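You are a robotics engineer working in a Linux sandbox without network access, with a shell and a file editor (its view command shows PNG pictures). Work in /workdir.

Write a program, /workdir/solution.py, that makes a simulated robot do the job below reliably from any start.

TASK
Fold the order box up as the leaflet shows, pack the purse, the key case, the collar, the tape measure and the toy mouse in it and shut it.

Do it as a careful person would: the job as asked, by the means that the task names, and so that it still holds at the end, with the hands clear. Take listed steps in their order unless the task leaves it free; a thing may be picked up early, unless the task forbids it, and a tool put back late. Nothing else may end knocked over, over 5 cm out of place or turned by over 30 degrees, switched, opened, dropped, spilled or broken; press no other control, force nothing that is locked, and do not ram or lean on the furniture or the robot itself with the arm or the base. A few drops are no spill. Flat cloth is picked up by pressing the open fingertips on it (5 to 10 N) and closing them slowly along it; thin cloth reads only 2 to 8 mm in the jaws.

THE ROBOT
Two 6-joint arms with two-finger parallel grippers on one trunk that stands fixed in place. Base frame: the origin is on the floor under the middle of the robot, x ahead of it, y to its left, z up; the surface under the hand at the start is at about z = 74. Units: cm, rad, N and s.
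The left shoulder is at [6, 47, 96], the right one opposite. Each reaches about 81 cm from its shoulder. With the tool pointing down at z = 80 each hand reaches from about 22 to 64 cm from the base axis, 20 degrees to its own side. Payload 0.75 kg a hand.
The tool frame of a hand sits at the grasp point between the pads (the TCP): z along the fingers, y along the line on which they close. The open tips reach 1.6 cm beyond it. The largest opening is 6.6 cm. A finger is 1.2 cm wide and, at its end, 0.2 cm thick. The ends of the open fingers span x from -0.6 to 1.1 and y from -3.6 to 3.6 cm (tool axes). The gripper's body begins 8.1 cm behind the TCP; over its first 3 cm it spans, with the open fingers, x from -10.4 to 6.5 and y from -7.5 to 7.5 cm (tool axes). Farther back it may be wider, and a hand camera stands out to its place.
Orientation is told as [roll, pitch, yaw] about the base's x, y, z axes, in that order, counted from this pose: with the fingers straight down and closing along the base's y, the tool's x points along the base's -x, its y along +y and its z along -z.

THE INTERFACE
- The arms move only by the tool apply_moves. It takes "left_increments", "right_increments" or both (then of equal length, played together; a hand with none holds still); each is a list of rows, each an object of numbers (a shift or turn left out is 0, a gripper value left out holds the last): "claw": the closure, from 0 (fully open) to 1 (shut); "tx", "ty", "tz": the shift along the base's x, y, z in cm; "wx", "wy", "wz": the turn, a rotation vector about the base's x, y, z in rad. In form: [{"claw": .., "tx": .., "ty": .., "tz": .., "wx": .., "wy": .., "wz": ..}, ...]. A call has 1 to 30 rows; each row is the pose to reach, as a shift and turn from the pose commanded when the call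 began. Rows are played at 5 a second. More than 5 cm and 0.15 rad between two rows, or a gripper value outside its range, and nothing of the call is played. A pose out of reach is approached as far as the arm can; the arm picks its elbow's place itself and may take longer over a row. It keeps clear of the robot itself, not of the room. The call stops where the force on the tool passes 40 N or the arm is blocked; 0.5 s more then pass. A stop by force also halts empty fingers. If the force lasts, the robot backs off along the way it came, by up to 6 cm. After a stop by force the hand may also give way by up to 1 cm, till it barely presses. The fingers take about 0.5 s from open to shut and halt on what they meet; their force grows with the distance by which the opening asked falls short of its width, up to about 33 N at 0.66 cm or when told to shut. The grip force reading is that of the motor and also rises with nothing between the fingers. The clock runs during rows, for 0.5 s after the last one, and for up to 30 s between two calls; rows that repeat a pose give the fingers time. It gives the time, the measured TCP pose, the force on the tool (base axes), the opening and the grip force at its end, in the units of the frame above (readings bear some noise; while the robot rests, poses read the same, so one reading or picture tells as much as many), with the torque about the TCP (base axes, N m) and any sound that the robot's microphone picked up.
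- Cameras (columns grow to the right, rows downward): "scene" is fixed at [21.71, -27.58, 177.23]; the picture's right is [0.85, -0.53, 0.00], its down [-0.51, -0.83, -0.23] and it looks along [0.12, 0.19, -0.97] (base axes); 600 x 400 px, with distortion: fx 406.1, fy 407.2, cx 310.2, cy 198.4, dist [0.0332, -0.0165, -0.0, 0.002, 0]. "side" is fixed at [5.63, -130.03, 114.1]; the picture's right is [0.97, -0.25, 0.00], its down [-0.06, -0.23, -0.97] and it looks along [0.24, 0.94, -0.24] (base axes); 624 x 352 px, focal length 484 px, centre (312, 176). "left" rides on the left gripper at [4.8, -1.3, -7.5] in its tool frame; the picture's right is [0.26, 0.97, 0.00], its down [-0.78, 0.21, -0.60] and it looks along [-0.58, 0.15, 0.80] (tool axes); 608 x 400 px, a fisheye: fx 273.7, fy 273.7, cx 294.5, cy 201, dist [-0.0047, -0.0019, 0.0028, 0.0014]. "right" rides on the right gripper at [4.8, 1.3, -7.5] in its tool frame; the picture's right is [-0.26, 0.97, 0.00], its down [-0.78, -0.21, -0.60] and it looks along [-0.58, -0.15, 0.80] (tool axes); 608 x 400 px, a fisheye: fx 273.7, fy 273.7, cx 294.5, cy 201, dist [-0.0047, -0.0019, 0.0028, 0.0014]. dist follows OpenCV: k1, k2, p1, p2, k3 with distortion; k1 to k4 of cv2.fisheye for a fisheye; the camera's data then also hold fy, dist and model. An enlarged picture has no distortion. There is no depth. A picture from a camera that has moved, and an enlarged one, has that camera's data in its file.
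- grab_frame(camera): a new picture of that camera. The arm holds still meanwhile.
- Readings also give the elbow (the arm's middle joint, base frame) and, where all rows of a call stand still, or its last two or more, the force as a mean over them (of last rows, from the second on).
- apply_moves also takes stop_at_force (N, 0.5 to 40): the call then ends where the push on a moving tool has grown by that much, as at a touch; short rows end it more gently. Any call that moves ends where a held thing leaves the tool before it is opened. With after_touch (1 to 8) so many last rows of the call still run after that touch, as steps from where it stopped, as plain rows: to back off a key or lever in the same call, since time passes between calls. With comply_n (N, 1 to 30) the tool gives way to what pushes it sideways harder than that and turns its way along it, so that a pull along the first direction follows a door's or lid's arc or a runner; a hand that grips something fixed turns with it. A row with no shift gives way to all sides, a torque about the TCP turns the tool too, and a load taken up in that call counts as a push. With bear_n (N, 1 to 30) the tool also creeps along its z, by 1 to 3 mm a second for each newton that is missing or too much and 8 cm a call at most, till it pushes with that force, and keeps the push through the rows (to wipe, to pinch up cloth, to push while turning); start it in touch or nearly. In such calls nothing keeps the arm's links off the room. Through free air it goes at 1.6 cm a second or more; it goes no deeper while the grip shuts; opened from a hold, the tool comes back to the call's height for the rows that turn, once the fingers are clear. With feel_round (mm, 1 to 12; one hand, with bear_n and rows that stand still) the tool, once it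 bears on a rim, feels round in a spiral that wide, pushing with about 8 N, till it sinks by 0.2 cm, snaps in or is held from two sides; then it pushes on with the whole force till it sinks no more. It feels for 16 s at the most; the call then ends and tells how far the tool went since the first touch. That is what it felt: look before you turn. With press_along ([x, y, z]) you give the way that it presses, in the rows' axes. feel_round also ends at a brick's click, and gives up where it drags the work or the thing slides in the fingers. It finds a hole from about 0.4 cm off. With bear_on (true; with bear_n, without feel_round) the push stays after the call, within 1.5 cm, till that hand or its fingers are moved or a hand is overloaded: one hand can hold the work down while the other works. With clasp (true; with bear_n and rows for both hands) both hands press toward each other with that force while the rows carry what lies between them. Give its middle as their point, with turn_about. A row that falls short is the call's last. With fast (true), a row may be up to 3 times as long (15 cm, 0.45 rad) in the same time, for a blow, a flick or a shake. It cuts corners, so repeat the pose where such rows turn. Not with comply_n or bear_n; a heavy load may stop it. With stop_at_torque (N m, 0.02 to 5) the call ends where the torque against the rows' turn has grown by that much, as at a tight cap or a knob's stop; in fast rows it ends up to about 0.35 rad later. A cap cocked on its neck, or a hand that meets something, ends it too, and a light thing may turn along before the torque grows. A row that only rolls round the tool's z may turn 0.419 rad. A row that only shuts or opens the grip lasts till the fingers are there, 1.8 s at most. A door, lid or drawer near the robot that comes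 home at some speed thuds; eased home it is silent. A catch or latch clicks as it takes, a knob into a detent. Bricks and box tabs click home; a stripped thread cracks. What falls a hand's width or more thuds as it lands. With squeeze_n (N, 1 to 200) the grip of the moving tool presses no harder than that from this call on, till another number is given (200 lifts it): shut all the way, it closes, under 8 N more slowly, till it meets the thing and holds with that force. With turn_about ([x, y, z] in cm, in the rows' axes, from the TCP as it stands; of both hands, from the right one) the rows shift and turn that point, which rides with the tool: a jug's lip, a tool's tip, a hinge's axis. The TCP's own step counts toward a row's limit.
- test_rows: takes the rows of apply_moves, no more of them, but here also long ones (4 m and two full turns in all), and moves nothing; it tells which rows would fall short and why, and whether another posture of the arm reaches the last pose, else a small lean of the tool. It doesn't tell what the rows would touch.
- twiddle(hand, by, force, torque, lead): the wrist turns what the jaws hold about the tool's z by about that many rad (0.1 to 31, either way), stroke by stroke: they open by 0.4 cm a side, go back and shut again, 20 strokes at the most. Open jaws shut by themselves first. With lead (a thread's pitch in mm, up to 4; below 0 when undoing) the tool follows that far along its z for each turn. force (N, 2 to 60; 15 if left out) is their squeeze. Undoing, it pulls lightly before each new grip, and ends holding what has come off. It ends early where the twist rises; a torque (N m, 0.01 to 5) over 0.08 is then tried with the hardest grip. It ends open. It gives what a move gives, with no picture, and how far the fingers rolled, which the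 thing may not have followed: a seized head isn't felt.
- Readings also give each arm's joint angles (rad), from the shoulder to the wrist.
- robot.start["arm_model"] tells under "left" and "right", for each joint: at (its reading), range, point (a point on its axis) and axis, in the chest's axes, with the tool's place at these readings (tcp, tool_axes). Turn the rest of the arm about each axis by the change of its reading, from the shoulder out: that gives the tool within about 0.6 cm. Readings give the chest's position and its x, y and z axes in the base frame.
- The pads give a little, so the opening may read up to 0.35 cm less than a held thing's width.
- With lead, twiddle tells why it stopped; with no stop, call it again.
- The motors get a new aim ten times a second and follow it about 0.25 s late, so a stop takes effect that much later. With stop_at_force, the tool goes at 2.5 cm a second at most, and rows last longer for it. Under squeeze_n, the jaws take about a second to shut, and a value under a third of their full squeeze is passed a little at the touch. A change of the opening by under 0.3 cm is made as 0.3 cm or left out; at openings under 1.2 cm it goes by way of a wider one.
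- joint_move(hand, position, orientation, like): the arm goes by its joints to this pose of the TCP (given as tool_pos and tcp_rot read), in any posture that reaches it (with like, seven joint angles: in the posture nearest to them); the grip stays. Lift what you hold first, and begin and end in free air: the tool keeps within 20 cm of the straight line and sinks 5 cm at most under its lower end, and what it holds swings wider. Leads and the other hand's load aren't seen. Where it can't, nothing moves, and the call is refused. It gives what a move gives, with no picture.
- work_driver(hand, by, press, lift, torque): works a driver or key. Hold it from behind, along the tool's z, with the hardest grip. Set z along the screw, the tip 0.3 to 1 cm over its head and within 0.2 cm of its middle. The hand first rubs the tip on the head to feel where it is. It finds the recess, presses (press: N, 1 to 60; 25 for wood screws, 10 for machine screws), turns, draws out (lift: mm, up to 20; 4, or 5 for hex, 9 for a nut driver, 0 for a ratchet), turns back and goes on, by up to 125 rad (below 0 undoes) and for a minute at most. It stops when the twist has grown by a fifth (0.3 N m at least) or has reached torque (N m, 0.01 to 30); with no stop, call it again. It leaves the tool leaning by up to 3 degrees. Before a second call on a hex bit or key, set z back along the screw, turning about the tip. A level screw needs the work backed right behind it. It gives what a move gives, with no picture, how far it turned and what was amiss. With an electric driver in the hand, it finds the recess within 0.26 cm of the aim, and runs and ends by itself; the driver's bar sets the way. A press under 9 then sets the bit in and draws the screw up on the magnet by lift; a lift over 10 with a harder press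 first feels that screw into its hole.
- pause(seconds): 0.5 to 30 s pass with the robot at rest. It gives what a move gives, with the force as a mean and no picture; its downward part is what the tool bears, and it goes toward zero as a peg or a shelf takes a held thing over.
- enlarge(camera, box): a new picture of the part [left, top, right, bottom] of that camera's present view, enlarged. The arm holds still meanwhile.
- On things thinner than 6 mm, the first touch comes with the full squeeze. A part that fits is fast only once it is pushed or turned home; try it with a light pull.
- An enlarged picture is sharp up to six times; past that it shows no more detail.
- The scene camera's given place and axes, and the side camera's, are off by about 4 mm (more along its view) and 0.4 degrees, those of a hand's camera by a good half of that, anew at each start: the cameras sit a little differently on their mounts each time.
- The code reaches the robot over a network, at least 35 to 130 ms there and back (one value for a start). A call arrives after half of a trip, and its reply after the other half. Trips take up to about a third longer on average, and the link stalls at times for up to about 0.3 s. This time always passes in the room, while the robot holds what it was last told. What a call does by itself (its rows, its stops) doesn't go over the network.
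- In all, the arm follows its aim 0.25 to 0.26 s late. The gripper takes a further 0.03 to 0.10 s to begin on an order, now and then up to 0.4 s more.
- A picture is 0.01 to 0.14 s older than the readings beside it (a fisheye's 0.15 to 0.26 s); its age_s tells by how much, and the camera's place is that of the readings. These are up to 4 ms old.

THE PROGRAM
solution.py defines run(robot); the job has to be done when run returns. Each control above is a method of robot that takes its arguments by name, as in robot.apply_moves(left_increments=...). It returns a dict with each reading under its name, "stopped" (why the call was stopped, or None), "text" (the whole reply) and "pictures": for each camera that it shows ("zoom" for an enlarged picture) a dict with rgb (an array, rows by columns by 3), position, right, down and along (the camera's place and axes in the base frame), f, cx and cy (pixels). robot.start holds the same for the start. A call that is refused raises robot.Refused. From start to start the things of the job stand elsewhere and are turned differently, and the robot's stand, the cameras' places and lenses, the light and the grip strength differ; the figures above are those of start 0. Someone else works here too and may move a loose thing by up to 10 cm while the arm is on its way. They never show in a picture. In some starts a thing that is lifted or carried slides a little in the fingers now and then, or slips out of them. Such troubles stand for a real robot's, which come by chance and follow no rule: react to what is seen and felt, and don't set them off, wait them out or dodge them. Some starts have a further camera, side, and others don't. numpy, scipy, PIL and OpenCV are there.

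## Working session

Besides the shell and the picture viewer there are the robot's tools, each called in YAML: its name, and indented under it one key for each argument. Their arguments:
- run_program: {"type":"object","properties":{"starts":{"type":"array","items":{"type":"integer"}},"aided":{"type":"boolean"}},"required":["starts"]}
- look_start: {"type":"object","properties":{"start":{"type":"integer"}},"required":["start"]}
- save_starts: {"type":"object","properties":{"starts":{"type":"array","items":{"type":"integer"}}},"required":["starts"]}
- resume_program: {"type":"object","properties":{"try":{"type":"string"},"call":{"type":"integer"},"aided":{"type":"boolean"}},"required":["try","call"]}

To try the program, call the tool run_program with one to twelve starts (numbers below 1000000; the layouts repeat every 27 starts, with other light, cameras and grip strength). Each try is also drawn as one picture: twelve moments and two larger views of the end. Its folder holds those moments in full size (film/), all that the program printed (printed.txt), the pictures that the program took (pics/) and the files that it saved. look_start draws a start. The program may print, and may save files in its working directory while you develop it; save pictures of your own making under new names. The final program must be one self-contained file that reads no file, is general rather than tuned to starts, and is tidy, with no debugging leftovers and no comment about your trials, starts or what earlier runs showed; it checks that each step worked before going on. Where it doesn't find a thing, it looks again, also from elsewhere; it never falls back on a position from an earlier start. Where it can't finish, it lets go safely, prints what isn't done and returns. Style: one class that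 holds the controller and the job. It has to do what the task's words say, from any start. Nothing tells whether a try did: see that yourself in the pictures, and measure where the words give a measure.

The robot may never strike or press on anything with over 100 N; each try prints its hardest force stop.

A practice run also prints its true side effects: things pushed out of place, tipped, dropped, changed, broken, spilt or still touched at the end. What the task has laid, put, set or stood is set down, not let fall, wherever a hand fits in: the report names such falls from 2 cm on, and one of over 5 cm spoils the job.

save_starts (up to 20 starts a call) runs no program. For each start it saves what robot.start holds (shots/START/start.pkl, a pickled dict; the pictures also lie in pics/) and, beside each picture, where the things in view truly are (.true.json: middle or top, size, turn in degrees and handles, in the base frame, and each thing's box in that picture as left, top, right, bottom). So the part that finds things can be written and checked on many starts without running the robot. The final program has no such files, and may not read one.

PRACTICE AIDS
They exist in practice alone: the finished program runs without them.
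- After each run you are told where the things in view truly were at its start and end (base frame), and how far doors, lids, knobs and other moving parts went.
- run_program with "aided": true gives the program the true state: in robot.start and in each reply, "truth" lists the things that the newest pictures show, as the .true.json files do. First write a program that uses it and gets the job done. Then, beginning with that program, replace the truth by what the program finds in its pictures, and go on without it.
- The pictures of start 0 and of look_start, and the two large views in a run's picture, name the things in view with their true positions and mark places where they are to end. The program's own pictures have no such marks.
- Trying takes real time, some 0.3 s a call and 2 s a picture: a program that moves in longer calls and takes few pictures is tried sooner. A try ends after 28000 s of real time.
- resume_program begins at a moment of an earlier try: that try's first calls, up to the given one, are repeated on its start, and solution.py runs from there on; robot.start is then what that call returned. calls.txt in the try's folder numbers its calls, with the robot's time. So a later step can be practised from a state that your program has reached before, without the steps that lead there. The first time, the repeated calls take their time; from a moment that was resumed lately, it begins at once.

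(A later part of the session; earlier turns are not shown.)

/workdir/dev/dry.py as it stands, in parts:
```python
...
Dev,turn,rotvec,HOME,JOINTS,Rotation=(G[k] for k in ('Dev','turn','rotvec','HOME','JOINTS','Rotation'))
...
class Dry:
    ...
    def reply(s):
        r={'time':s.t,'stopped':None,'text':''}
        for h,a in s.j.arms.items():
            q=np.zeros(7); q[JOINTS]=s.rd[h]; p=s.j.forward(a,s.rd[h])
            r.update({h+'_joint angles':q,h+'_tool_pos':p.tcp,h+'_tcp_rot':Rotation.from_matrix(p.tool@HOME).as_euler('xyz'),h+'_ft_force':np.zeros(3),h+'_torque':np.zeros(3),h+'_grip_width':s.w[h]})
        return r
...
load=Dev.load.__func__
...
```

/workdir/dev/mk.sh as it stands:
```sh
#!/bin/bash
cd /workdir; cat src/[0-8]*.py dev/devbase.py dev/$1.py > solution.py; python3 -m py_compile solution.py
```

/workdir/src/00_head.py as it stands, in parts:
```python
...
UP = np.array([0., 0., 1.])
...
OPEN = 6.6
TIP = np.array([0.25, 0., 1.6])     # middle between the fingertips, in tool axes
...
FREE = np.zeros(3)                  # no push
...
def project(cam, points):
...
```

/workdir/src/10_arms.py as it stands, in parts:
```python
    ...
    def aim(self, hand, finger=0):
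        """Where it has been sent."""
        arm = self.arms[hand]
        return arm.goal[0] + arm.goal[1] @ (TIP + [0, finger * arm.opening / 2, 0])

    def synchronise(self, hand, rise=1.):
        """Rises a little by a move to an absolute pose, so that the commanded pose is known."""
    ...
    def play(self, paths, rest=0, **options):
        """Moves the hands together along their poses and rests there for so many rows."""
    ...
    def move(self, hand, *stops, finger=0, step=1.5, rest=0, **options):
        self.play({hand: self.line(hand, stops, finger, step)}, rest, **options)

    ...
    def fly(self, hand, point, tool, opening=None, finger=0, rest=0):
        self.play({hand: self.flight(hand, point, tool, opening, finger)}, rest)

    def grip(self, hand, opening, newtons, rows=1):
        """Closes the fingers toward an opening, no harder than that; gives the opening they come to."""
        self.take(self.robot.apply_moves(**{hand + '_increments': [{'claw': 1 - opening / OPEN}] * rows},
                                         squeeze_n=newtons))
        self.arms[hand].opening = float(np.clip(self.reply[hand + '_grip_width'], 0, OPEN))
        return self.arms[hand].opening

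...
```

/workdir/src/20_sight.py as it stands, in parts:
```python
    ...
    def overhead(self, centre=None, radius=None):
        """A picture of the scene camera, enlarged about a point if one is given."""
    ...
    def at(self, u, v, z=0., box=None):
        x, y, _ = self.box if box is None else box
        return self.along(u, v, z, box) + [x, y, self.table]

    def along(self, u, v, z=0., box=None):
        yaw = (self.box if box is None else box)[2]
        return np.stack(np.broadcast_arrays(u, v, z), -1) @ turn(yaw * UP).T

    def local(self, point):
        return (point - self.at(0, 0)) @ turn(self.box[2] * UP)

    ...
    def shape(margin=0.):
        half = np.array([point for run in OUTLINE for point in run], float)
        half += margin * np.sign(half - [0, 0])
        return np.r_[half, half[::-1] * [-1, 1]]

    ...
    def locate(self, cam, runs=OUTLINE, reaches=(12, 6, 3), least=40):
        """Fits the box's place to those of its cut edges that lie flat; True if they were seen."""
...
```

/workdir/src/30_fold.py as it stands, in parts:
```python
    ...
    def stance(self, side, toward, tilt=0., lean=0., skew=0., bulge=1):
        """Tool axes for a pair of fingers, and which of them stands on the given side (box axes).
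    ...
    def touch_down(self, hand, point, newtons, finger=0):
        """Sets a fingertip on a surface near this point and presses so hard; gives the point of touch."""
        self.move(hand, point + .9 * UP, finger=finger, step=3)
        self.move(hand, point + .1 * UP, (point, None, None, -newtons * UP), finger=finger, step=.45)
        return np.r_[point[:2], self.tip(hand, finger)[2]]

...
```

resume_program:
  try: "023_start4"
  call: 42
  aided: true

```text
start 4: the program ran to its end; ended at 185 s after 94 calls; force stops 0; side effects: order box is still touched; picture: runs/036_start4/film.png
truly, at the start (base frame, cm): order box middle [42.6, -7.2, 74.1], turned 177.0 degrees; purse middle [69.6, 16.9, 74.9], turned -94.0 degrees; order box inside top [42.6, -7.3, 74.2], turned 177.0 degrees; key case middle [57.1, 29.5, 74.9], turned 137.0 degrees; collar middle [30.9, 17.4, 74.8], turned 144.0 degrees; tape measure middle [48.4, 18.5, 74.8], turned -140.0 degrees; toy mouse middle [58.8, 14.4, 74.9], turned -17.0 degrees; brass paw type middle [33.8, 30.0, 75.1], turned -90.0 degrees; brass e type middle [41.8, 30.0, 75.1], turned -90.0 degrees; brass h type middle [33.8, 35.5, 75.1], turned -90.0 degrees; brass s type middle [49.8, 30.0, 75.1], turned -90.0 degrees; order box right side middle [30.8, -6.6, 74.1], turned to 0.0 degrees (shut 90.0, open 0.0); thumb nut middle [33.8, 44.0, 74.8], turned -90.0 degrees; order box right front ear middle [31.4, 4.5, 74.1], turned to -0.0 degrees (shut 90.0, open 0.0); order box front wall middle [43.2, 4.0, 74.1], turned to -0.0 degrees (shut 90.0, open 0.0); order box wall top middle [43.3, 6.9, 74.1], turned to -0.0 degrees (shut 90.0, open 0.0)
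truly, at the end (base frame, cm): order box middle [39.6, -9.9, 74.1], turned -176.0 degrees; purse middle [69.6, 16.9, 74.9], turned -94.0 degrees; order box inside top [39.6, -10.1, 74.2], turned -176.0 degrees; key case middle [57.1, 29.5, 74.9], turned 137.0 degrees; collar middle [30.9, 17.4, 74.8], turned 144.0 degrees; tape measure middle [48.4, 18.5, 74.8], turned -140.0 degrees; toy mouse middle [58.8, 14.4, 74.9], turned -17.0 degrees; order box lid flap middle [41.8, -42.2, 74.1], turned to 1.1 degrees (shut 90.0, open 0.0); order box front wall middle [38.8, 1.2, 74.1], turned to 0.0 degrees (shut 90.0, open 0.0); order box wall top middle [38.6, 4.1, 74.1], turned to 0.8 degrees (shut 90.0, open 0.0); order box inner wall middle [38.4, 7.0, 74.1], turned to 0.0 degrees (shut 90.0, open 0.0); order box lid middle [41.1, -31.9, 74.1], turned to -0.0 degrees (shut 90.0, open 0.0); order box right side middle [27.8, -10.7, 74.1], turned to 0.2 degrees (shut 90.0, open 0.0); order box right front ear middle [27.1, 0.4, 74.1], turned to 0.1 degrees (shut 90.0, open 0.0); order box left side middle [51.4, -9.1, 74.1], turned to 0.0 degrees (shut 90.0, open 0.0); order box left front ear middle [50.6, 2.0, 74.1], turned to 0.1 degrees (shut 90.0, open 0.0)
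truly, parts that move: order box right side turns from 90 (shut) to 0 (open) degrees: 0 at the start, 0 to 0.2 on the way, 0.2 at the end; order box right front ear turns from 90 (shut) to 0 (open) degrees: -0 at the start, -0 to 0.1 on the way, 0.1 at the end; order box front wall turns from 90 (shut) to 0 (open) degrees: -0 at the start, -0 to 0.1 on the way, 0 at the end; order box wall top turns from 90 (shut) to 0 (open) degrees: -0 at the start, -0 to 0.9 on the way, 0.8 at the end; order box lid flap turns from 90 (shut) to 0 (open) degrees: 0.2 at the start, 0 to 1.1 on the way, 1.1 at the end; order box right lid wing turns from 90 (shut) to 0 (open) degrees: 0.3 at the start, 0.3 to 0.3 on the way, 0.3 at the end; order box inner wall turns from 90 (shut) to 0 (open) degrees: 0 at the start, 0 to 0 on the way, 0 at the end; order box left side turns from 90 (shut) to 0 (open) degrees: 0.1 at the start, 0 to 0.1 on the way, 0 at the end
SAVED h call 46 t 88.4
right back ear 9 0 2.5 2.5 (0.34 0.09||6.6 0.0) (0.03 0.11||5.4 2.3) (0.03 0.11||5.5 3.4) (-0.31 0.21|0.2 0.0|4.8 3.2) (-0.34 0.43|2.5 0.0|4.8 3.0) (-0.39 0.84|5.6 0.0|4.8 2.8) (-1.41 1.65|0.5 0.0|3.2 0.1) (-2.69 2.57|0.5 0.0|1.4 0.0) (-2.75 3.42|0.5 0.0|1.4 0.1) (1.39 3.14|0.5 0.0|6.6 0.1)
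      moved [-0.13  0.16 -0.5 ]
left back ear 9 0 2.5 2.5 (0.47 0.13||6.6 0.1) (-0.00 0.16||4.1 1.7) (-0.09 0.15||4.2 3.2) (-0.12 0.13|0.0 0.1|4.2 4.1) (-0.14 0.32|2.0 0.1|4.2 4.3) (-0.21 0.98|7.7 0.0|4.2 4.8) (-2.95 1.99|0.1 0.0|2.2 0.1) (-3.43 2.66|0.1 0.0|1.1 0.1) (1.34 2.45|0.1 0.0|6.5 0.0)
      moved [0.03 0.1  0.4 ]
right side 9 0 3 5 (0.30 0.23||6.5 0.0) (0.29 0.19||5.5 2.4) (0.20 0.14||5.5 3.2) (0.19 0.22||5.5 3.8) (-0.19 0.36|0.2|5.6 5.6) (-0.50 0.51|0.2|5.4 0.2) (-2.03 1.42|0.2|4.2 0.0) (-3.26 2.19|0.2|1.8 0.1) (-3.63 2.73|0.2|1.2 0.1) (1.48 2.48|0.2|6.6 0.1)
      moved [0.1  0.04 0.24]
lid flap 9 0 3 5 (0.40 0.06||6.6 0.1) (0.14 0.03||5.0 2.2) (0.06 0.02||5.0 4.0) (0.09 0.10||5.0 3.5) (0.01 0.19|0.0 -0.0 0.0|5.2 7.9) (0.03 0.57|0.0 1.0 0.0|5.0 7.4) (0.02 0.88|0.0 1.8 0.0|5.0 7.7) (-2.67 1.88|1.1 -0.0 0.0|2.7 0.0) (-3.38 2.55|1.1 -0.0 0.0|1.5 0.1) (-3.44 3.28|1.1 -0.0 0.0|1.2 0.0) (1.37 3.32|1.1 -0.0 0.0|6.6 0.0)
      moved [-0.01  0.07 -0.08]
```

```bash
cd /workdir; cat > dev/x3.py <<'E'
def stroke(j,h,E,side,toward,width,names,tilt=6,lean=0,skew=0,light=3,hard=12,first=3,squeeze=3,arc=(12,28,45,60),gap=.35,follow=.5,shrink=.3):
    dry=getattr(j,'dry',0); side=np.array(side,float); out=j.along(*side)
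    tool=lambda t:j.stance(side,toward,t,lean,skew)[0]
    T,f=j.stance(side,toward,tilt,lean,skew); P=j.at(*(E+gap*side),.05+.6*np.sin(np.radians(lean)))
    def log(pic=False):
        if dry: return ''
        w=j.reply[h+'_grip_width']; j.arms[h].opening=w; p=j.local(j.tip(h,f)); a=''
        if pic: j.overhead(j.at(0,-7),30); Tr=j.robot.truth; a=' '.join(f"{Tr['order box '+n]['now']:.1f}" for n in names)
        return f"({(p[:2]-E)@side:.2f} {p[2]:.2f}|{a}|{w:.1f} {j.reply[h+'_grip_force']})"
    if np.linalg.norm(j.aim(h,f)-P)>8: j.move(h,j.aim(h)+4*UP,step=3); j.fly(h,P+6*UP,T,OPEN,f)
    j.move(h,(P+1.5*UP,T,OPEN),finger=f,step=3)
    j.touch_down(h,P,light,f); o=[log()]
    j.grip(h,1,first,2); o.append(log())
    if dry: j.arms[h].opening=5
    tip=j.tip(h,f); tip[2]=P[2]; H=tip-width*out
    j.move(h,(tip,None,None,-hard*UP-2*first*out),finger=f,step=9); o.append(log())
    if squeeze!=first: j.grip(h,1,squeeze,2); o.append(log())
    ray=lambda d:out*np.cos(np.radians(d))+UP*np.sin(np.radians(d))
    a=j.arms[h]; poses=[]
    for d in arc:
        t=tool(tilt-follow*min(d,30)); lever=t@(TIP+[0,f*a.opening/2,0]); push=-2*squeeze*ray(d)
        poses.append((H+(width-shrink*d/60)*ray(d)-lever,t,a.opening,np.r_[push,np.cross(lever,push)]))
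    j.play({h:poses}); o.append(log(True))
    j.grip(h,OPEN,200); j.move(h,(j.aim(h,f)+2*out+2*UP,T,None,FREE),finger=f); o.append(log(True))
    print(names[0],tilt,lean,first,squeeze,' '.join(o))
    if not dry: b=j.box.copy(); j.locate(j.overhead(j.at(0,-7),30)); print('      moved',(j.box-b)*[1,1,57])
def run(robot):
    j=Dev.load(robot,'036_start4','h'); h='right'
    stroke(j,h,(0,-34.7),(0,-1),(1,0),4.6,['lid flap','lid','back wall'],squeeze=4,first=4)
    stroke(j,h,(-14.53,-1),(-1,0),(0,-1),5.43,['right side'],squeeze=4,first=4,follow=.2)
    stroke(j,h,(12.3,-14.09),(0,-1),(1,0),5.8,['left back ear','left side'],first=2.5,squeeze=2.5,light=2,follow=.2)
    stroke(j,h,(14.53,-6),(1,0),(0,-1),5.43,['left side'],squeeze=4,first=4,follow=.2,lean=5,tilt=4)
E
dev/mk.sh x3; python3 dev/dry.py | grep "!!\|dry\|Error"
```

```text
  !! t=19 hands 3.0 table 10.7 platform 2.7 elbow 1.88 ['right']
  !! t=20 hands 2.9 table 10.1 platform 2.4 elbow 1.89 ['right']
  !! t=21 hands 2.7 table 9.0 platform 2.3 elbow 1.90 ['right']
  !! t=22 hands 2.7 table 9.0 platform 2.3 elbow 1.90 ['right']
  !! t=24 hands 2.7 table 8.6 platform 2.5 elbow 1.90 ['right']
  !! t=25 hands 2.4 table 8.6 platform 2.9 elbow 1.74 ['right']
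  !! t=26 hands 1.9 table 13.8 platform 6.5 elbow 1.74 ['right']
  !! t=27 hands 1.9 table 13.7 platform 5.1 elbow 1.75 ['right']
  !! t=32 hands 2.3 table 15.2 platform 6.3 elbow 1.15 ['right']
dry end t= 53.400000000000006
```

resume_program:
  try: "036_start4"
  call: 46
  aided: true

```text
start 4: the program ran to its end; ended at 164 s after 50 calls; force stops 0; side effects: order box is still touched; picture: runs/037_start4/film.png
truly, at the start (base frame, cm): order box middle [42.6, -7.2, 74.1], turned 177.0 degrees; purse middle [69.6, 16.9, 74.9], turned -94.0 degrees; order box inside top [42.6, -7.3, 74.2], turned 177.0 degrees; key case middle [57.1, 29.5, 74.9], turned 137.0 degrees; collar middle [30.9, 17.4, 74.8], turned 144.0 degrees; tape measure middle [48.4, 18.5, 74.8], turned -140.0 degrees; toy mouse middle [58.8, 14.4, 74.9], turned -17.0 degrees; brass paw type middle [33.8, 30.0, 75.1], turned -90.0 degrees; brass e type middle [41.8, 30.0, 75.1], turned -90.0 degrees; brass h type middle [33.8, 35.5, 75.1], turned -90.0 degrees; brass s type middle [49.8, 30.0, 75.1], turned -90.0 degrees; order box right side middle [30.8, -6.6, 74.1], turned to 0.0 degrees (shut 90.0, open 0.0); thumb nut middle [33.8, 44.0, 74.8], turned -90.0 degrees; order box right front ear middle [31.4, 4.5, 74.1], turned to -0.0 degrees (shut 90.0, open 0.0); order box front wall middle [43.2, 4.0, 74.1], turned to -0.0 degrees (shut 90.0, open 0.0); order box wall top middle [43.3, 6.9, 74.1], turned to -0.0 degrees (shut 90.0, open 0.0)
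truly, at the end (base frame, cm): order box middle [39.2, -10.1, 74.1], turned -177.0 degrees; purse middle [69.6, 16.9, 74.9], turned -94.0 degrees; order box inside top [39.2, -10.3, 74.2], turned -177.0 degrees; key case middle [57.1, 29.5, 74.9], turned 137.0 degrees; collar middle [30.9, 17.4, 74.8], turned 144.0 degrees; tape measure middle [48.4, 18.5, 74.8], turned -140.0 degrees; toy mouse middle [58.8, 14.4, 74.9], turned -17.0 degrees; order box front wall middle [38.7, 1.0, 74.1], turned to 0.1 degrees (shut 90.0, open 0.0); order box wall top middle [38.6, 4.0, 74.1], turned to 0.8 degrees (shut 90.0, open 0.0); order box left back ear middle [51.5, -20.7, 74.2], turned to 0.2 degrees (shut 90.0, open 0.0); order box left side middle [51.0, -9.6, 74.1], turned to 1.0 degrees (shut 90.0, open 0.0); order box inner wall middle [38.4, 6.9, 74.2], turned to 0.0 degrees (shut 90.0, open 0.0); order box right side middle [27.4, -10.7, 74.1], turned to 0.1 degrees (shut 90.0, open 0.0); order box right front ear middle [26.9, 0.5, 74.1], turned to 0.2 degrees (shut 90.0, open 0.0); order box left front ear middle [50.5, 1.5, 74.2], turned to 0.2 degrees (shut 90.0, open 0.0); order box back wall middle [39.7, -21.3, 74.1], turned to 0.1 degrees (shut 90.0, open 0.0)
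truly, parts that move: order box right side turns from 90 (shut) to 0 (open) degrees: 0 at the start, 0 to 0.1 on the way, 0.1 at the end; order box right front ear turns from 90 (shut) to 0 (open) degrees: -0 at the start, -0 to 0.2 on the way, 0.2 at the end; order box front wall turns from 90 (shut) to 0 (open) degrees: -0 at the start, -0 to 0.1 on the way, 0.1 at the end; order box wall top turns from 90 (shut) to 0 (open) degrees: -0 at the start, -0 to 0.9 on the way, 0.8 at the end; order box lid flap turns from 90 (shut) to 0 (open) degrees: 0.2 at the start, -0.1 to 0.2 on the way, -0.1 at the end; order box right lid wing turns from 90 (shut) to 0 (open) degrees: 0.3 at the start, 0.3 to 0.3 on the way, 0.3 at the end; order box inner wall turns from 90 (shut) to 0 (open) degrees: 0 at the start, 0 to 0 on the way, 0 at the end; order box left side turns from 90 (shut) to 0 (open) degrees: 0.1 at the start, 0 to 1 on the way, 1 at the end
lid flap 6 0 4 4 (0.19 0.05||6.5 0.2) (0.01 0.05||4.8 4.2) (0.02 0.11||4.8 3.4) (-3.95 3.29|-0.1 -0.1 0.0|3.1 0.0) (0.36 5.65|-0.1 -0.1 0.0|6.6 0.1)
      moved [-0.08  0.17 -0.18]
right side 6 0 4 4 (0.38 0.17||6.6 0.1) (0.30 0.16||5.3 2.1) (0.28 0.23||5.3 2.6) (-3.88 3.90|0.0|3.4 0.0) (0.09 6.33|0.0|6.6 0.1)
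      moved [-0.02  0.03 -0.02]
left back ear 6 0 2.5 2.5 (0.45 0.08||6.6 0.0) (0.10 0.03||4.6 2.1) (0.04 0.09||4.6 1.9) (-4.34 4.33|0.1 0.0|2.7 0.1) (0.01 6.58|0.1 0.0|6.6 0.0)
      moved [-0.01  0.05  0.1 ]
left side 4 5 4 4 (0.35 0.08||6.5 0.0) (-0.21 0.16||4.8 2.3) (-0.19 0.17||4.8 3.7) (-4.91 3.15|1.0|3.2 0.1) (-0.13 6.51|1.0|6.6 0.0)
      moved [-0.28 -0.08 -1.17]
```

```bash
cd /workdir; cat > dev/x3.py <<'E'
def pinch(j,h,E,side,toward,names,tilt=.8,lean=0,press=20,squeeze=6,tilts=(-2,-5,-9,-14,-22,-32),gap=.25,rate=1.5,opening=OPEN):
    dry=getattr(j,'dry',0); side=np.array(side,float); out=j.along(*side); a=j.arms[h]
    tool=lambda t:j.stance(side,toward,t,lean)[0]
    T,f=j.stance(side,toward,tilt,lean); P=j.at(*(E+(gap-opening)*side),.2+.6*np.sin(np.radians(lean)))
    def log(pic=False):
        if dry: return ''
        w=j.reply[h+'_grip_width']; o=a.opening; a.opening=w; p=j.local(j.tip(h,f)); q=j.local(j.tip(h,-f)); a.opening=o; s=''
        if pic: j.overhead(j.at(*E),10); Tr=j.robot.truth; s=' '.join(f"{Tr['order box '+n]['now']:.1f}" for n in names)
        return f"\n   out {(p[:2]-E)@side:.2f} {p[2]:.2f} in {(q[:2]-E)@side:.2f} {q[2]:.2f} |{s}| {w:.2f} {j.reply[h+'_grip_force']} F {np.array(j.reply[h+'_ft_force'])}"
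    if j.aim(h)[2]<j.table+5: j.move(h,j.aim(h)+5*UP,step=3)
    j.fly(h,P+6*UP,T,opening,-f)
    j.touch_down(h,P,press,-f); o=[log()]
    j.grip(h,3,squeeze,2); o.append(log())
    if dry: a.opening=6.2
    pivot=j.tip(h,-f); pivot[2]=P[2]; was=tilt
    for t in tilts:
        j.move(h,*[(pivot,tool(x)) for x in np.linspace(was,t,int(np.ceil((was-t)/rate))+1)[1:]],finger=-f,step=9); o.append(log(True)); was=t
        if not dry and j.reply[h+'_grip_width']<3.5: break
    j.grip(h,OPEN,200); j.move(h,(j.aim(h)+1.5*out+2*UP,None,None,FREE),j.aim(h)+2*out+6*UP); o.append(log(True))
    print(names[0],tilt,lean,press,squeeze,' '.join(o))
    if not dry: b=j.box.copy(); j.locate(j.overhead(j.at(0,-7),30)); print('      moved',(j.box-b)*[1,1,57])
def run(robot):
    j=Dev.load(robot,'023_start4','s'); h='right'
    pinch(j,h,(0,-34.7),(0,-1),(1,0),['lid flap'],opening=5.8)
    pinch(j,h,(-14.53,-1),(-1,0),(0,-1),['right side'])
    pinch(j,h,(14.53,-5),(1,0),(0,-1),['left side'])
E
dev/mk.sh x3; python3 dev/dry.py | grep "!!\|dry\|Error"
```

```text
dry end t= 55.4
```

resume_program:
  try: "023_start4"
  call: 42
  aided: true

```text
start 4: the program ran to its end; ended at 135 s after 40 calls; force stops 1, the hardest at 40 N; side effects: none; picture: runs/038_start4/film.png
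truly, at the start (base frame, cm): order box middle [42.6, -7.2, 74.1], turned 177.0 degrees; purse middle [69.6, 16.9, 74.9], turned -94.0 degrees; order box inside top [42.6, -7.3, 74.2], turned 177.0 degrees; key case middle [57.1, 29.5, 74.9], turned 137.0 degrees; collar middle [30.9, 17.4, 74.8], turned 144.0 degrees; tape measure middle [48.4, 18.5, 74.8], turned -140.0 degrees; toy mouse middle [58.8, 14.4, 74.9], turned -17.0 degrees; brass paw type middle [33.8, 30.0, 75.1], turned -90.0 degrees; brass e type middle [41.8, 30.0, 75.1], turned -90.0 degrees; brass h type middle [33.8, 35.5, 75.1], turned -90.0 degrees; brass s type middle [49.8, 30.0, 75.1], turned -90.0 degrees; order box right side middle [30.8, -6.6, 74.1], turned to 0.0 degrees (shut 90.0, open 0.0); thumb nut middle [33.8, 44.0, 74.8], turned -90.0 degrees; order box right front ear middle [31.4, 4.5, 74.1], turned to -0.0 degrees (shut 90.0, open 0.0); order box front wall middle [43.2, 4.0, 74.1], turned to -0.0 degrees (shut 90.0, open 0.0); order box wall top middle [43.3, 6.9, 74.1], turned to -0.0 degrees (shut 90.0, open 0.0)
truly, at the end (base frame, cm): order box middle [39.4, -9.2, 74.1], turned -176.0 degrees; purse middle [69.6, 16.9, 74.9], turned -94.0 degrees; order box inside top [39.4, -9.3, 74.2], turned -176.0 degrees; key case middle [57.1, 29.5, 74.9], turned 137.0 degrees; collar middle [30.9, 17.4, 74.8], turned 144.0 degrees; tape measure middle [48.4, 18.5, 74.8], turned -140.0 degrees; toy mouse middle [58.8, 14.4, 74.9], turned -17.0 degrees; order box left side middle [51.2, -8.3, 74.1], turned to 0.1 degrees (shut 90.0, open 0.0); order box left back ear middle [52.0, -19.3, 74.1], turned to 0.2 degrees (shut 90.0, open 0.0); order box back wall middle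 [40.2, -20.3, 74.1], turned to 0.0 degrees (shut 90.0, open 0.0); order box left front ear middle [50.3, 2.8, 74.1], turned to 0.3 degrees (shut 90.0, open 0.0); order box left lid wing middle [51.9, -30.6, 74.1], turned to 0.3 degrees (shut 90.0, open 0.0); order box front wall middle [38.5, 2.0, 74.1], turned to 0.1 degrees (shut 90.0, open 0.0); box leaflet middle [78.3, -13.3, 87.3], turned -103.0 degrees; order box lid middle [41.0, -31.1, 74.1], turned to -0.0 degrees (shut 90.0, open 0.0); order box wall top middle [38.3, 4.9, 74.1], turned to 0.4 degrees (shut 90.0, open 0.0)
truly, parts that move: order box right side turns from 90 (shut) to 0 (open) degrees: 0 at the start, 0 to 3.6 on the way, 0.9 at the end; order box right front ear turns from 90 (shut) to 0 (open) degrees: -0 at the start, -0 to 0.5 on the way, 0.5 at the end; order box front wall turns from 90 (shut) to 0 (open) degrees: -0 at the start, -0 to 0.2 on the way, 0.1 at the end; order box wall top turns from 90 (shut) to 0 (open) degrees: -0 at the start, -0 to 0.8 on the way, 0.4 at the end; order box lid flap turns from 90 (shut) to 0 (open) degrees: 0.2 at the start, 0.1 to 0.9 on the way, 0.9 at the end; order box right lid wing turns from 90 (shut) to 0 (open) degrees: 0.3 at the start, 0.3 to 0.3 on the way, 0.3 at the end; order box lid turns from 90 (shut) to 0 (open) degrees: 0 at the start, -0.1 to 0.2 on the way, -0 at the end; order box left lid wing turns from 90 (shut) to 0 (open) degrees: 0.3 at the start, 0.3 to 0.3 on the way, 0.3 at the end
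lid flap 0.8 0 20 6 
   out 0.19 0.11 in -5.61 0.19 || 5.80 0.1 F [-1.9 -0.4 25. ] 
   out 0.15 0.14 in -5.62 0.22 || 5.77 6.2 F [-4.9 -0.9 24.9] 
   out -0.58 0.45 in -5.30 0.26 |0.9| 4.73 0.2 F [-1.   1.2  2.5] 
   out -1.28 0.59 in -4.22 0.33 |0.9| 2.95 0.1 F [-5.5 -1.1  0.2] 
   out 2.53 6.53 in -4.01 5.95 |0.9| 6.57 0.1 F [-0.5  1.  -8.3]
      moved [-0.08  0.6   0.22]
NOTE 67 ['stops so far: 1, the hardest at 40 N', 'stopped in row 1 (right hand): the force on the tool passed its limit at 40 N (the readings are from after the stop); the commanded pose is now the measured one']
NOTE 68 ['stops so far: 1, the hardest at 40 N']
right side 0.8 0 20 6 
   out 0.27 0.23 in -6.27 0.35 || 6.54 0.1 F [-0.2  0.6 26.5] 
   out 0.04 0.23 in -6.18 0.35 || 6.22 5.8 F [-1.1 -3.  24.6] 
   out -0.05 0.51 in -6.24 0.31 |3.6| 6.20 4.7 F [ -8.2 -12.   22.4] 
   out -0.25 0.82 in -6.24 0.32 |0.9| 6.01 0.0 F [-5.4 -9.9 20.8] 
   out -1.71 0.97 in -5.77 0.38 |0.9| 4.10 1.0 F [-0.7 -5.8 15.3] 
   out -2.19 1.08 in -5.22 0.36 |0.9| 3.11 1.2 F [ 0.  -4.8 13.3] 
   out 0.20 9.03 in -4.17 8.09 |1.0| 4.47 0.1 F [ 0.5 -0.2 -6.9]
      moved [-0.39  0.32  0.24]
NOTE 71 ['stops so far: 1, the hardest at 40 N']
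NOTE 72 ['stops so far: 1, the hardest at 40 N']
NOTE 73 ['stops so far: 1, the hardest at 40 N']
NOTE 74 ['stops so far: 1, the hardest at 40 N']
NOTE 75 ['stops so far: 1, the hardest at 40 N']
NOTE 77 ['stops so far: 1, the hardest at 40 N']
NOTE 79 ['stops so far: 1, the hardest at 40 N']
NOTE 80 ['stops so far: 1, the hardest at 40 N']
left side 0.8 0 20 6 
   out 0.35 0.31 in -6.20 0.35 || 6.55 0.1 F [ 9.2  6.9 11.4] 
   out 0.03 0.19 in -6.07 0.24 || 6.10 3.6 F [ 6.8  4.4 13.6] 
   out -0.54 0.50 in -5.31 0.31 |0.1| 4.77 0.1 F [15.1 10.4 -0.3] 
   out -1.55 0.69 in -4.68 0.41 |0.1| 3.14 0.1 F [12.8 10.5  0. ] 
   out 2.99 8.40 in -3.55 7.63 |0.1| 6.59 0.1 F [ 0.8  0.7 -6.4]
      moved [ 0.24  0.26 -0.04]
```

```bash
cd /workdir; cat > dev/x3.py <<'E'
def pinch(j,h,E,side,toward,names,tilt=.8,lean=0,press=20,squeeze=6,tilts=(-2,-2,-2,-5,-9,-14,-22,-32),gap=.25,rate=1.5,opening=OPEN):
    dry=getattr(j,'dry',0); side=np.array(side,float); out=j.along(*side); a=j.arms[h]
    tool=lambda t:j.stance(side,toward,t,lean)[0]
    T,f=j.stance(side,toward,tilt,lean); P=j.at(*(E+(gap-opening)*side),.2+.6*np.sin(np.radians(lean)))
    def log(pic=False):
        if dry: return ''
        w=j.reply[h+'_grip_width']; o=a.opening; a.opening=w; p=j.local(j.tip(h,f)); q=j.local(j.tip(h,-f)); a.opening=o; s=''
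        if pic: j.overhead(j.at(*E),10); Tr=j.robot.truth; s=' '.join(f"{Tr['order box '+n]['now']:.1f}" for n in names)
        print(f"   t {j.reply['time']} out {(p[:2]-E)@side:.2f} {p[2]:.2f} in {(q[:2]-E)@side:.2f} {q[2]:.2f} |{s}| {w:.2f} {j.reply[h+'_grip_force']} F {np.array(j.reply[h+'_ft_force'])}")
    print(names[0],tilt,lean,press,squeeze)
    j.fly(h,P+6*UP,T,opening,-f)
    j.touch_down(h,P,press*.6,-f); log()
    B=dict(bear_n=press,press_along=[0,0,-1])
    j.move(h,j.aim(h),rest=4,**B); log()
    j.grip(h,3,squeeze,2); log()
    if dry: a.opening=6.2
    pivot=j.aim(h,-f); was=tilt
    for t in tilts:
        j.move(h,*[(pivot,tool(x)) for x in np.linspace(was,t,max(1,int(np.ceil((was-t)/rate)))+1)[1:]],finger=-f,step=9,**B); log(True); was=t
        if not dry and j.reply[h+'_grip_force']<1: break
    j.move(h,(j.aim(h)+1.5*UP,None,None,FREE)); j.grip(h,OPEN,200); j.move(h,j.aim(h)+out+6*UP); j.synchronise(h); log(True)
    if not dry: b=j.box.copy(); j.locate(j.overhead(j.at(0,-7),30)); print('      moved',(j.box-b)*[1,1,57])
def run(robot):
    j=Dev.load(robot,'023_start4','s'); h='right'
    pinch(j,h,(-14.53,-1),(-1,0),(0,-1),['right side'],squeeze=12,press=22)
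    pinch(j,h,(0,-34.7),(0,-1),(1,0),['lid flap'],opening=5.8,squeeze=12,press=22,tilts=(-8,-20,-32))
    pinch(j,h,(14.53,-5),(1,0),(0,-1),['left side'],squeeze=8,press=22,tilts=(-2,-5,-9,-14,-22,-32),tilt=1.3)
E
dev/mk.sh x3; python3 dev/dry.py | grep "!!\|dry\|Error"
```

```text
dry end t= 65.2
```

resume_program:
  try: "023_start4"
  call: 42
  aided: true

```text
start 4: the program crashed; ended at 121 s after 27 calls; force stops 1, the hardest at 40 N; side effects: order box lid is still touched; picture: runs/039_start4/film.png
truly, at the start (base frame, cm): order box middle [42.6, -7.2, 74.1], turned 177.0 degrees; purse middle [69.6, 16.9, 74.9], turned -94.0 degrees; order box inside top [42.6, -7.3, 74.2], turned 177.0 degrees; key case middle [57.1, 29.5, 74.9], turned 137.0 degrees; collar middle [30.9, 17.4, 74.8], turned 144.0 degrees; tape measure middle [48.4, 18.5, 74.8], turned -140.0 degrees; toy mouse middle [58.8, 14.4, 74.9], turned -17.0 degrees; brass paw type middle [33.8, 30.0, 75.1], turned -90.0 degrees; brass e type middle [41.8, 30.0, 75.1], turned -90.0 degrees; brass h type middle [33.8, 35.5, 75.1], turned -90.0 degrees; brass s type middle [49.8, 30.0, 75.1], turned -90.0 degrees; order box right side middle [30.8, -6.6, 74.1], turned to 0.0 degrees (shut 90.0, open 0.0); thumb nut middle [33.8, 44.0, 74.8], turned -90.0 degrees; order box right front ear middle [31.4, 4.5, 74.1], turned to -0.0 degrees (shut 90.0, open 0.0); order box front wall middle [43.2, 4.0, 74.1], turned to -0.0 degrees (shut 90.0, open 0.0); order box wall top middle [43.3, 6.9, 74.1], turned to -0.0 degrees (shut 90.0, open 0.0)
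truly, at the end (base frame, cm): order box middle [39.8, -10.4, 74.1], turned -176.0 degrees; purse middle [69.6, 16.9, 74.9], turned -94.0 degrees; order box inside top [39.8, -10.5, 74.2], turned -176.0 degrees; key case middle [57.1, 29.5, 74.9], turned 137.0 degrees; collar middle [30.9, 17.4, 74.8], turned 144.0 degrees; tape measure middle [48.4, 18.5, 74.8], turned -140.0 degrees; toy mouse middle [58.8, 14.4, 74.9], turned -17.0 degrees; order box lid flap middle [42.2, -42.6, 74.1], turned to 1.2 degrees (shut 90.0, open 0.0); order box lid middle [41.4, -32.3, 74.1], turned to 0.2 degrees (shut 90.0, open 0.0); order box left lid wing middle [52.3, -31.9, 74.1], turned to 0.3 degrees (shut 90.0, open 0.0); order box right lid wing middle [30.6, -33.4, 74.1], turned to 0.3 degrees (shut 90.0, open 0.0); order box back wall middle [40.6, -21.5, 74.1], turned to -0.2 degrees (shut 90.0, open 0.0); order box left back ear middle [52.4, -20.6, 74.1], turned to 0.0 degrees (shut 90.0, open 0.0); order box right back ear middle [28.9, -22.3, 74.1], turned to 0.1 degrees (shut 90.0, open 0.0); oil bottle middle [27.3, -63.3, 77.9], turned -90.0 degrees; thumb nut middle [33.8, 44.0, 74.8], turned -90.0 degrees
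truly, parts that move: order box right side turns from 90 (shut) to 0 (open) degrees: 0 at the start, 0 to 7.5 on the way, 0.3 at the end; order box right front ear turns from 90 (shut) to 0 (open) degrees: -0 at the start, -0 to 0.1 on the way, 0.1 at the end; order box front wall turns from 90 (shut) to 0 (open) degrees: -0 at the start, -0 to -0 on the way, 0 at the end; order box wall top turns from 90 (shut) to 0 (open) degrees: -0 at the start, -0 to 0.9 on the way, 0.8 at the end; order box lid flap turns from 90 (shut) to 0 (open) degrees: 0.2 at the start, 0.2 to 1.2 on the way, 1.2 at the end; order box right lid wing turns from 90 (shut) to 0 (open) degrees: 0.3 at the start, 0.3 to 0.3 on the way, 0.3 at the end; order box right back ear turns from 90 (shut) to 0 (open) degrees: 0 at the start, 0 to 0.1 on the way, 0.1 at the end; order box back wall turns from 90 (shut) to 0 (open) degrees: -0 at the start, -0.2 to 0.2 on the way, -0.2 at the end
right side 0.8 0 22 12
   t 87.5 out 0.25 0.21 in -6.33 0.35 || 6.58 0.1 F [-1.5 -1.2 19.9]
   t 89.1 out 0.20 0.21 in -6.34 0.35 || 6.54 0.1 F [ -7.6 -11.8  29.5]
   t 94.8 out -0.10 0.20 in -6.39 0.37 || 6.30 9.6 F [-1.6 -5.1 33.4]
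   t 96.1 out -0.13 0.53 in -6.41 0.35 |3.8| 6.29 9.1 F [ -9.7 -17.1  27.1]
   t 96.9 out -0.14 0.54 in -6.43 0.34 |4.0| 6.29 9.5 F [ -8.  -11.7  28.3]
   t 97.7 out -0.14 0.54 in -6.43 0.34 |3.9| 6.29 9.5 F [-5.1 -9.2 28.4]
   t 98.9 out -0.14 0.87 in -6.41 0.33 |7.5| 6.29 9.7 F [ -8.4 -12.5  28.5]
   t 100.2 out -0.98 1.14 in -6.42 0.36 |0.3| 5.50 0.1 F [ -5.9 -14.4  25.9]
   t 105.3 out 1.36 7.88 in -5.14 6.79 |0.3| 6.59 0.0 F [-2.1 -2.5 -1.2]
      moved [-0.38  0.15  0.07]
lid flap 0.8 0 22 12
   t 111.7 out 0.28 0.07 in -5.40 0.17 || 5.68 0.0 F [ 1.   0.  19.8]
   t 113.3 out 0.28 0.07 in -5.40 0.17 || 5.68 0.0 F [-9.  -2.3 32. ]
   t 119.0 out 0.20 0.10 in -5.39 0.21 || 5.59 9.8 F [-9.2 -1.9 33. ]
NOTE 69 ['stops so far: 1, the hardest at 40 N', 'stopped in row 7 (right hand): the force on the tool passed its limit at 40 N (the readings are from after the stop); the commanded pose is now the measured one']
Traceback (most recent call last):
  File "solution.py", line 674, in run
    pinch(j,h,(0,-34.7),(0,-1),(1,0),['lid flap'],opening=5.8,squeeze=12,press=22,tilts=(-8,-20,-32))
    ~~~~~^^^^^^^^^^^^^^^^^^^^^^^^^^^^^^^^^^^^^^^^^^^^^^^^^^^^^^^^^^^^^^^^^^^^^^^^^^^^^^^^^^^^^^^^^^^^
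  File "solution.py", line 667, in pinch
    j.move(h,*[(pivot,tool(x)) for x in np.linspace(was,t,max(1,int(np.ceil((was-t)/rate)))+1)[1:]],finger=-f,step=9,**B); log(True); was=t
    ~~~~~~^^^^^^^^^^^^^^^^^^^^^^^^^^^^^^^^^^^^^^^^^^^^^^^^^^^^^^^^^^^^^^^^^^^^^^^^^^^^^^^^^^^^^^^^^^^^^^^^^^^^^^^^^^^^^^^
  File "solution.py", line 278, in move
    self.play({hand: self.line(hand, stops, finger, step)}, rest, **options)
    ~~~~~~~~~^^^^^^^^^^^^^^^^^^^^^^^^^^^^^^^^^^^^^^^^^^^^^^^^^^^^^^^^^^^^^^^
  File "solution.py", line 275, in play
    raise Trouble(f'a move was stopped: {self.reply["stopped"] or "out of reach"}')
<run_path>.Trouble: a move was stopped: stopped in row 7 (right hand): the force on the tool passed its limit at 40 N (the readings are from after the stop); the commanded pose is now the measured one
```

```bash
cd /workdir; cat > dev/x3.py <<'E'
def pinch(j,h,E,side,toward,names,tilt=1.,lean=0,press=20,squeeze=6,tilts=(-5,-9,-14,-22,-32),gap=.25,rate=1.5,opening=OPEN,pre=-3):
    dry=getattr(j,'dry',0); side=np.array(side,float); out=j.along(*side); a=j.arms[h]
    tool=lambda t:j.stance(side,toward,t,lean)[0]
    T,f=j.stance(side,toward,tilt,lean); P=j.at(*(E+(gap-opening)*side),.2+.6*np.sin(np.radians(lean)))
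    def log(pic=False):
        if dry: return ''
        w=j.reply[h+'_grip_width']; o=a.opening; a.opening=w; p=j.local(j.tip(h,f)); q=j.local(j.tip(h,-f)); a.opening=o; s=''
        if pic: j.see_(j.at(*E)); Tr=j.robot.truth; s=' '.join(f"{Tr['order box '+n]['now']:.1f}" for n in names)
        print(f"   t {j.reply['time']} out {(p[:2]-E)@side:.2f} {p[2]:.2f} in {(q[:2]-E)@side:.2f} {q[2]:.2f} |{s}| {w:.2f} {j.reply[h+'_grip_force']} F {np.array(j.reply[h+'_ft_force'])}")
    print(names[0],tilt,lean,press,squeeze)
    j.fly(h,P+6*UP,T,opening,-f)
    j.touch_down(h,P,press*.6,-f)
    B=dict(bear_n=press,press_along=[0,0,-1])
    j.move(h,j.aim(h),rest=3,**B); log(True)
    w=j.grip(h,3,squeeze,1); log(True)
    if dry: a.opening=6.2
    pivot=j.aim(h,-f)
    def roll(was,t): j.move(h,*[(pivot,tool(x)) for x in np.linspace(was,t,max(1,int(np.ceil(abs(was-t)/rate)))+1)[1:]],finger=-f,step=9,**B)
    roll(tilt,pre); log(True)
    j.grip(h,min(OPEN,a.opening+.35),squeeze,1); log(True)
    roll(pre,tilt+.5); log(True)
    j.grip(h,3,squeeze,1); log(True)
    if dry: a.opening=6.2
    was=tilt
    for t in tilts:
        roll(was,t); log(True); was=t
        if not dry and j.reply[h+'_grip_force']<1: break
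    j.move(h,(j.aim(h)+1.5*UP,None,None,FREE)); j.grip(h,OPEN,200); j.move(h,j.aim(h)+out+6*UP); j.synchronise(h); log(True)
    if not dry: b=j.box.copy(); j.locate(j.overhead(j.at(0,-7),30)); print('      moved',(j.box-b)*[1,1,57])
def run(robot):
    j=Dev.load(robot,'023_start4','s'); h='right'
    def see_(P):
        c=j.side; size=np.array(c.image.shape[1::-1],float); hh=size/12; m=np.clip(project(c,P),hh,size-hh); j.robot.enlarge(camera='side',box=np.r_[m-hh,m+hh].round().astype(int).tolist())
    j.see_=see_
    pinch(j,h,(-14.53,-1),(-1,0),(0,-1),['right side'],squeeze=9,press=14)
    pinch(j,h,(14.53,-5),(1,0),(0,-1),['left side'],squeeze=9,press=14)
E
dev/mk.sh x3; python3 dev/dry.py | grep "!!\|dry\|Error"
```

```text
dry end t= 48.19999999999998
```

resume_program:
  try: "023_start4"
  call: 42
  aided: true

```text
start 4: the program ran to its end; ended at 148 s after 56 calls; force stops 0; side effects: none; picture: runs/040_start4/film.png
truly, at the start (base frame, cm): order box middle [42.6, -7.2, 74.1], turned 177.0 degrees; purse middle [69.6, 16.9, 74.9], turned -94.0 degrees; order box inside top [42.6, -7.3, 74.2], turned 177.0 degrees; key case middle [57.1, 29.5, 74.9], turned 137.0 degrees; collar middle [30.9, 17.4, 74.8], turned 144.0 degrees; tape measure middle [48.4, 18.5, 74.8], turned -140.0 degrees; toy mouse middle [58.8, 14.4, 74.9], turned -17.0 degrees; brass paw type middle [33.8, 30.0, 75.1], turned -90.0 degrees; brass e type middle [41.8, 30.0, 75.1], turned -90.0 degrees; brass h type middle [33.8, 35.5, 75.1], turned -90.0 degrees; brass s type middle [49.8, 30.0, 75.1], turned -90.0 degrees; order box right side middle [30.8, -6.6, 74.1], turned to 0.0 degrees (shut 90.0, open 0.0); thumb nut middle [33.8,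 44.0, 74.8], turned -90.0 degrees; order box right front ear middle [31.4, 4.5, 74.1], turned to -0.0 degrees (shut 90.0, open 0.0); order box front wall middle [43.2, 4.0, 74.1], turned to -0.0 degrees (shut 90.0, open 0.0); order box wall top middle [43.3, 6.9, 74.1], turned to -0.0 degrees (shut 90.0, open 0.0)
truly, at the end (base frame, cm): order box middle [41.4, -9.3, 74.1], turned -177.0 degrees; purse middle [69.6, 16.9, 74.9], turned -94.0 degrees; order box inside top [41.4, -9.4, 74.2], turned -177.0 degrees; key case middle [57.1, 29.5, 74.9], turned 137.0 degrees; collar middle [30.9, 17.4, 74.8], turned 144.0 degrees; tape measure middle [48.4, 18.5, 74.8], turned -140.0 degrees; toy mouse middle [58.8, 14.4, 74.9], turned -17.0 degrees; order box left back ear middle [53.8, -19.7, 74.1], turned to 0.3 degrees (shut 90.0, open 0.0); order box left side middle [53.1, -8.6, 74.1], turned to 0.7 degrees (shut 90.0, open 0.0); order box back wall middle [42.0, -20.5, 74.1], turned to 0.0 degrees (shut 90.0, open 0.0); order box left lid wing middle [53.6, -31.0, 74.1], turned to 0.3 degrees (shut 90.0, open 0.0); order box left front ear middle [52.4, 2.5, 74.2], turned to 0.4 degrees (shut 90.0, open 0.0); order box lid middle [42.7, -31.3, 74.1], turned to -0.0 degrees (shut 90.0, open 0.0); order box front wall middle [40.7, 1.8, 74.1], turned to 0.1 degrees (shut 90.0, open 0.0); order box wall top middle [40.5, 4.8, 74.1], turned to 0.2 degrees (shut 90.0, open 0.0); order box right back ear middle [30.3, -21.1, 74.7], turned to 0.0 degrees (shut 90.0, open 0.0)
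truly, parts that move: order box right side turns from 90 (shut) to 0 (open) degrees: 0 at the start, 0 to 34.6 on the way, 11.9 at the end; order box right front ear turns from 90 (shut) to 0 (open) degrees: -0 at the start, -0 to 0.3 on the way, 0.3 at the end; order box front wall turns from 90 (shut) to 0 (open) degrees: -0 at the start, -0 to 0.3 on the way, 0.1 at the end; order box wall top turns from 90 (shut) to 0 (open) degrees: -0 at the start, -0 to 0.9 on the way, 0.2 at the end; order box lid flap turns from 90 (shut) to 0 (open) degrees: 0.2 at the start, 0.2 to 0.2 on the way, 0.2 at the end; order box right lid wing turns from 90 (shut) to 0 (open) degrees: 0.3 at the start, 0.3 to 0.3 on the way, 0.3 at the end; order box right back ear turns from 90 (shut) to 0 (open) degrees: 0 at the start, 0 to 0.1 on the way, 0 at the end; order box back wall turns from 90 (shut) to 0 (open) degrees: -0 at the start, -0 to 0.2 on the way, 0 at the end
right side 1.0 0 14 9
   t 88.6 out 0.24 0.16 in -6.32 0.31 |0.1| 6.57 0.1 F [ 1.3  0.8 16.6]
   t 94.2 out 0.02 0.21 in -6.29 0.35 |0.1| 6.31 7.8 F [-2.2 -4.7 16.2]
   t 95.6 out -0.09 0.67 in -6.38 0.36 |5.0| 6.30 8.7 F [ -9.1 -13.6  18.4]
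   t 96.9 out 0.05 0.67 in -6.45 0.33 |0.9| 6.51 0.0 F [ -8.6 -11.8  19.2]
   t 98.3 out 0.10 0.18 in -6.49 0.43 |0.9| 6.59 0.3 F [ 1.9  0.3 21. ]
   t 104.0 out -0.06 0.24 in -5.38 0.41 |0.9| 5.32 8.4 F [-4.  -3.4 18.1]
   t 105.6 out -0.66 0.77 in -5.81 0.34 |7.5| 5.17 8.7 F [-11.5  -8.6  18.1]
   t 106.8 out -0.79 1.13 in -5.90 0.34 |11.5| 5.17 9.0 F [-11.6  -8.3  18.8]
   t 108.2 out -0.84 1.56 in -5.85 0.31 |16.6| 5.17 8.5 F [-11.6  -9.6  18.3]
   t 110.0 out -1.08 2.28 in -5.88 0.35 |24.6| 5.17 8.4 F [-11.2  -9.   18.6]
   t 112.0 out -1.59 3.14 in -5.96 0.42 |34.6| 5.15 7.9 F [-11.3  -8.   18.3]
   t 117.5 out 0.17 10.42 in -5.37 6.85 |11.9| 6.59 0.1 F [ 0.4  0.7 -0.2]
      moved [ 0.95  0.45 -0.3 ]
left side 1.0 0 14 9
   t 124.0 out 0.15 0.10 in -6.44 0.23 |0.1| 6.59 0.2 F [ 5.2  2.9 17.1]
   t 129.6 out 0.03 0.13 in -6.33 0.25 |0.2| 6.36 8.5 F [ 6.7  4.5 18.6]
   t 131.8 out -0.59 0.69 in -5.13 0.36 |0.3| 4.55 0.9 F [-11.4  -7.7   6.9]
   t 132.8 out 0.65 0.82 in -5.84 0.31 |0.3| 6.51 0.2 F [0.2 0.2 7.5]
   t 134.2 out 0.82 0.20 in -5.77 0.24 |0.3| 6.59 1.7 F [-16.8 -12.5  21.4]
   t 139.8 out 0.63 0.17 in -5.68 0.26 |0.3| 6.31 7.5 F [-13.   -8.6  19.7]
   t 141.4 out -0.06 0.90 in -5.29 0.33 |0.7| 5.26 1.3 F [ 5.3  3.8 17.6]
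   t 143.3 out -1.34 0.85 in -4.33 0.29 |0.7| 3.05 0.9 F [ 1.9  4.3 16. ]
   t 147.9 out 0.71 6.23 in -5.82 5.31 |0.7| 6.59 0.0 F [-4.7 -3.5 -0.4]
      moved [ 0.8   0.56 -0.18]
```

```bash
cd /workdir; python3 dev/mont.py 040 3 0.8 0:12
```

```text
/workdir/runs/040_start4 12
```

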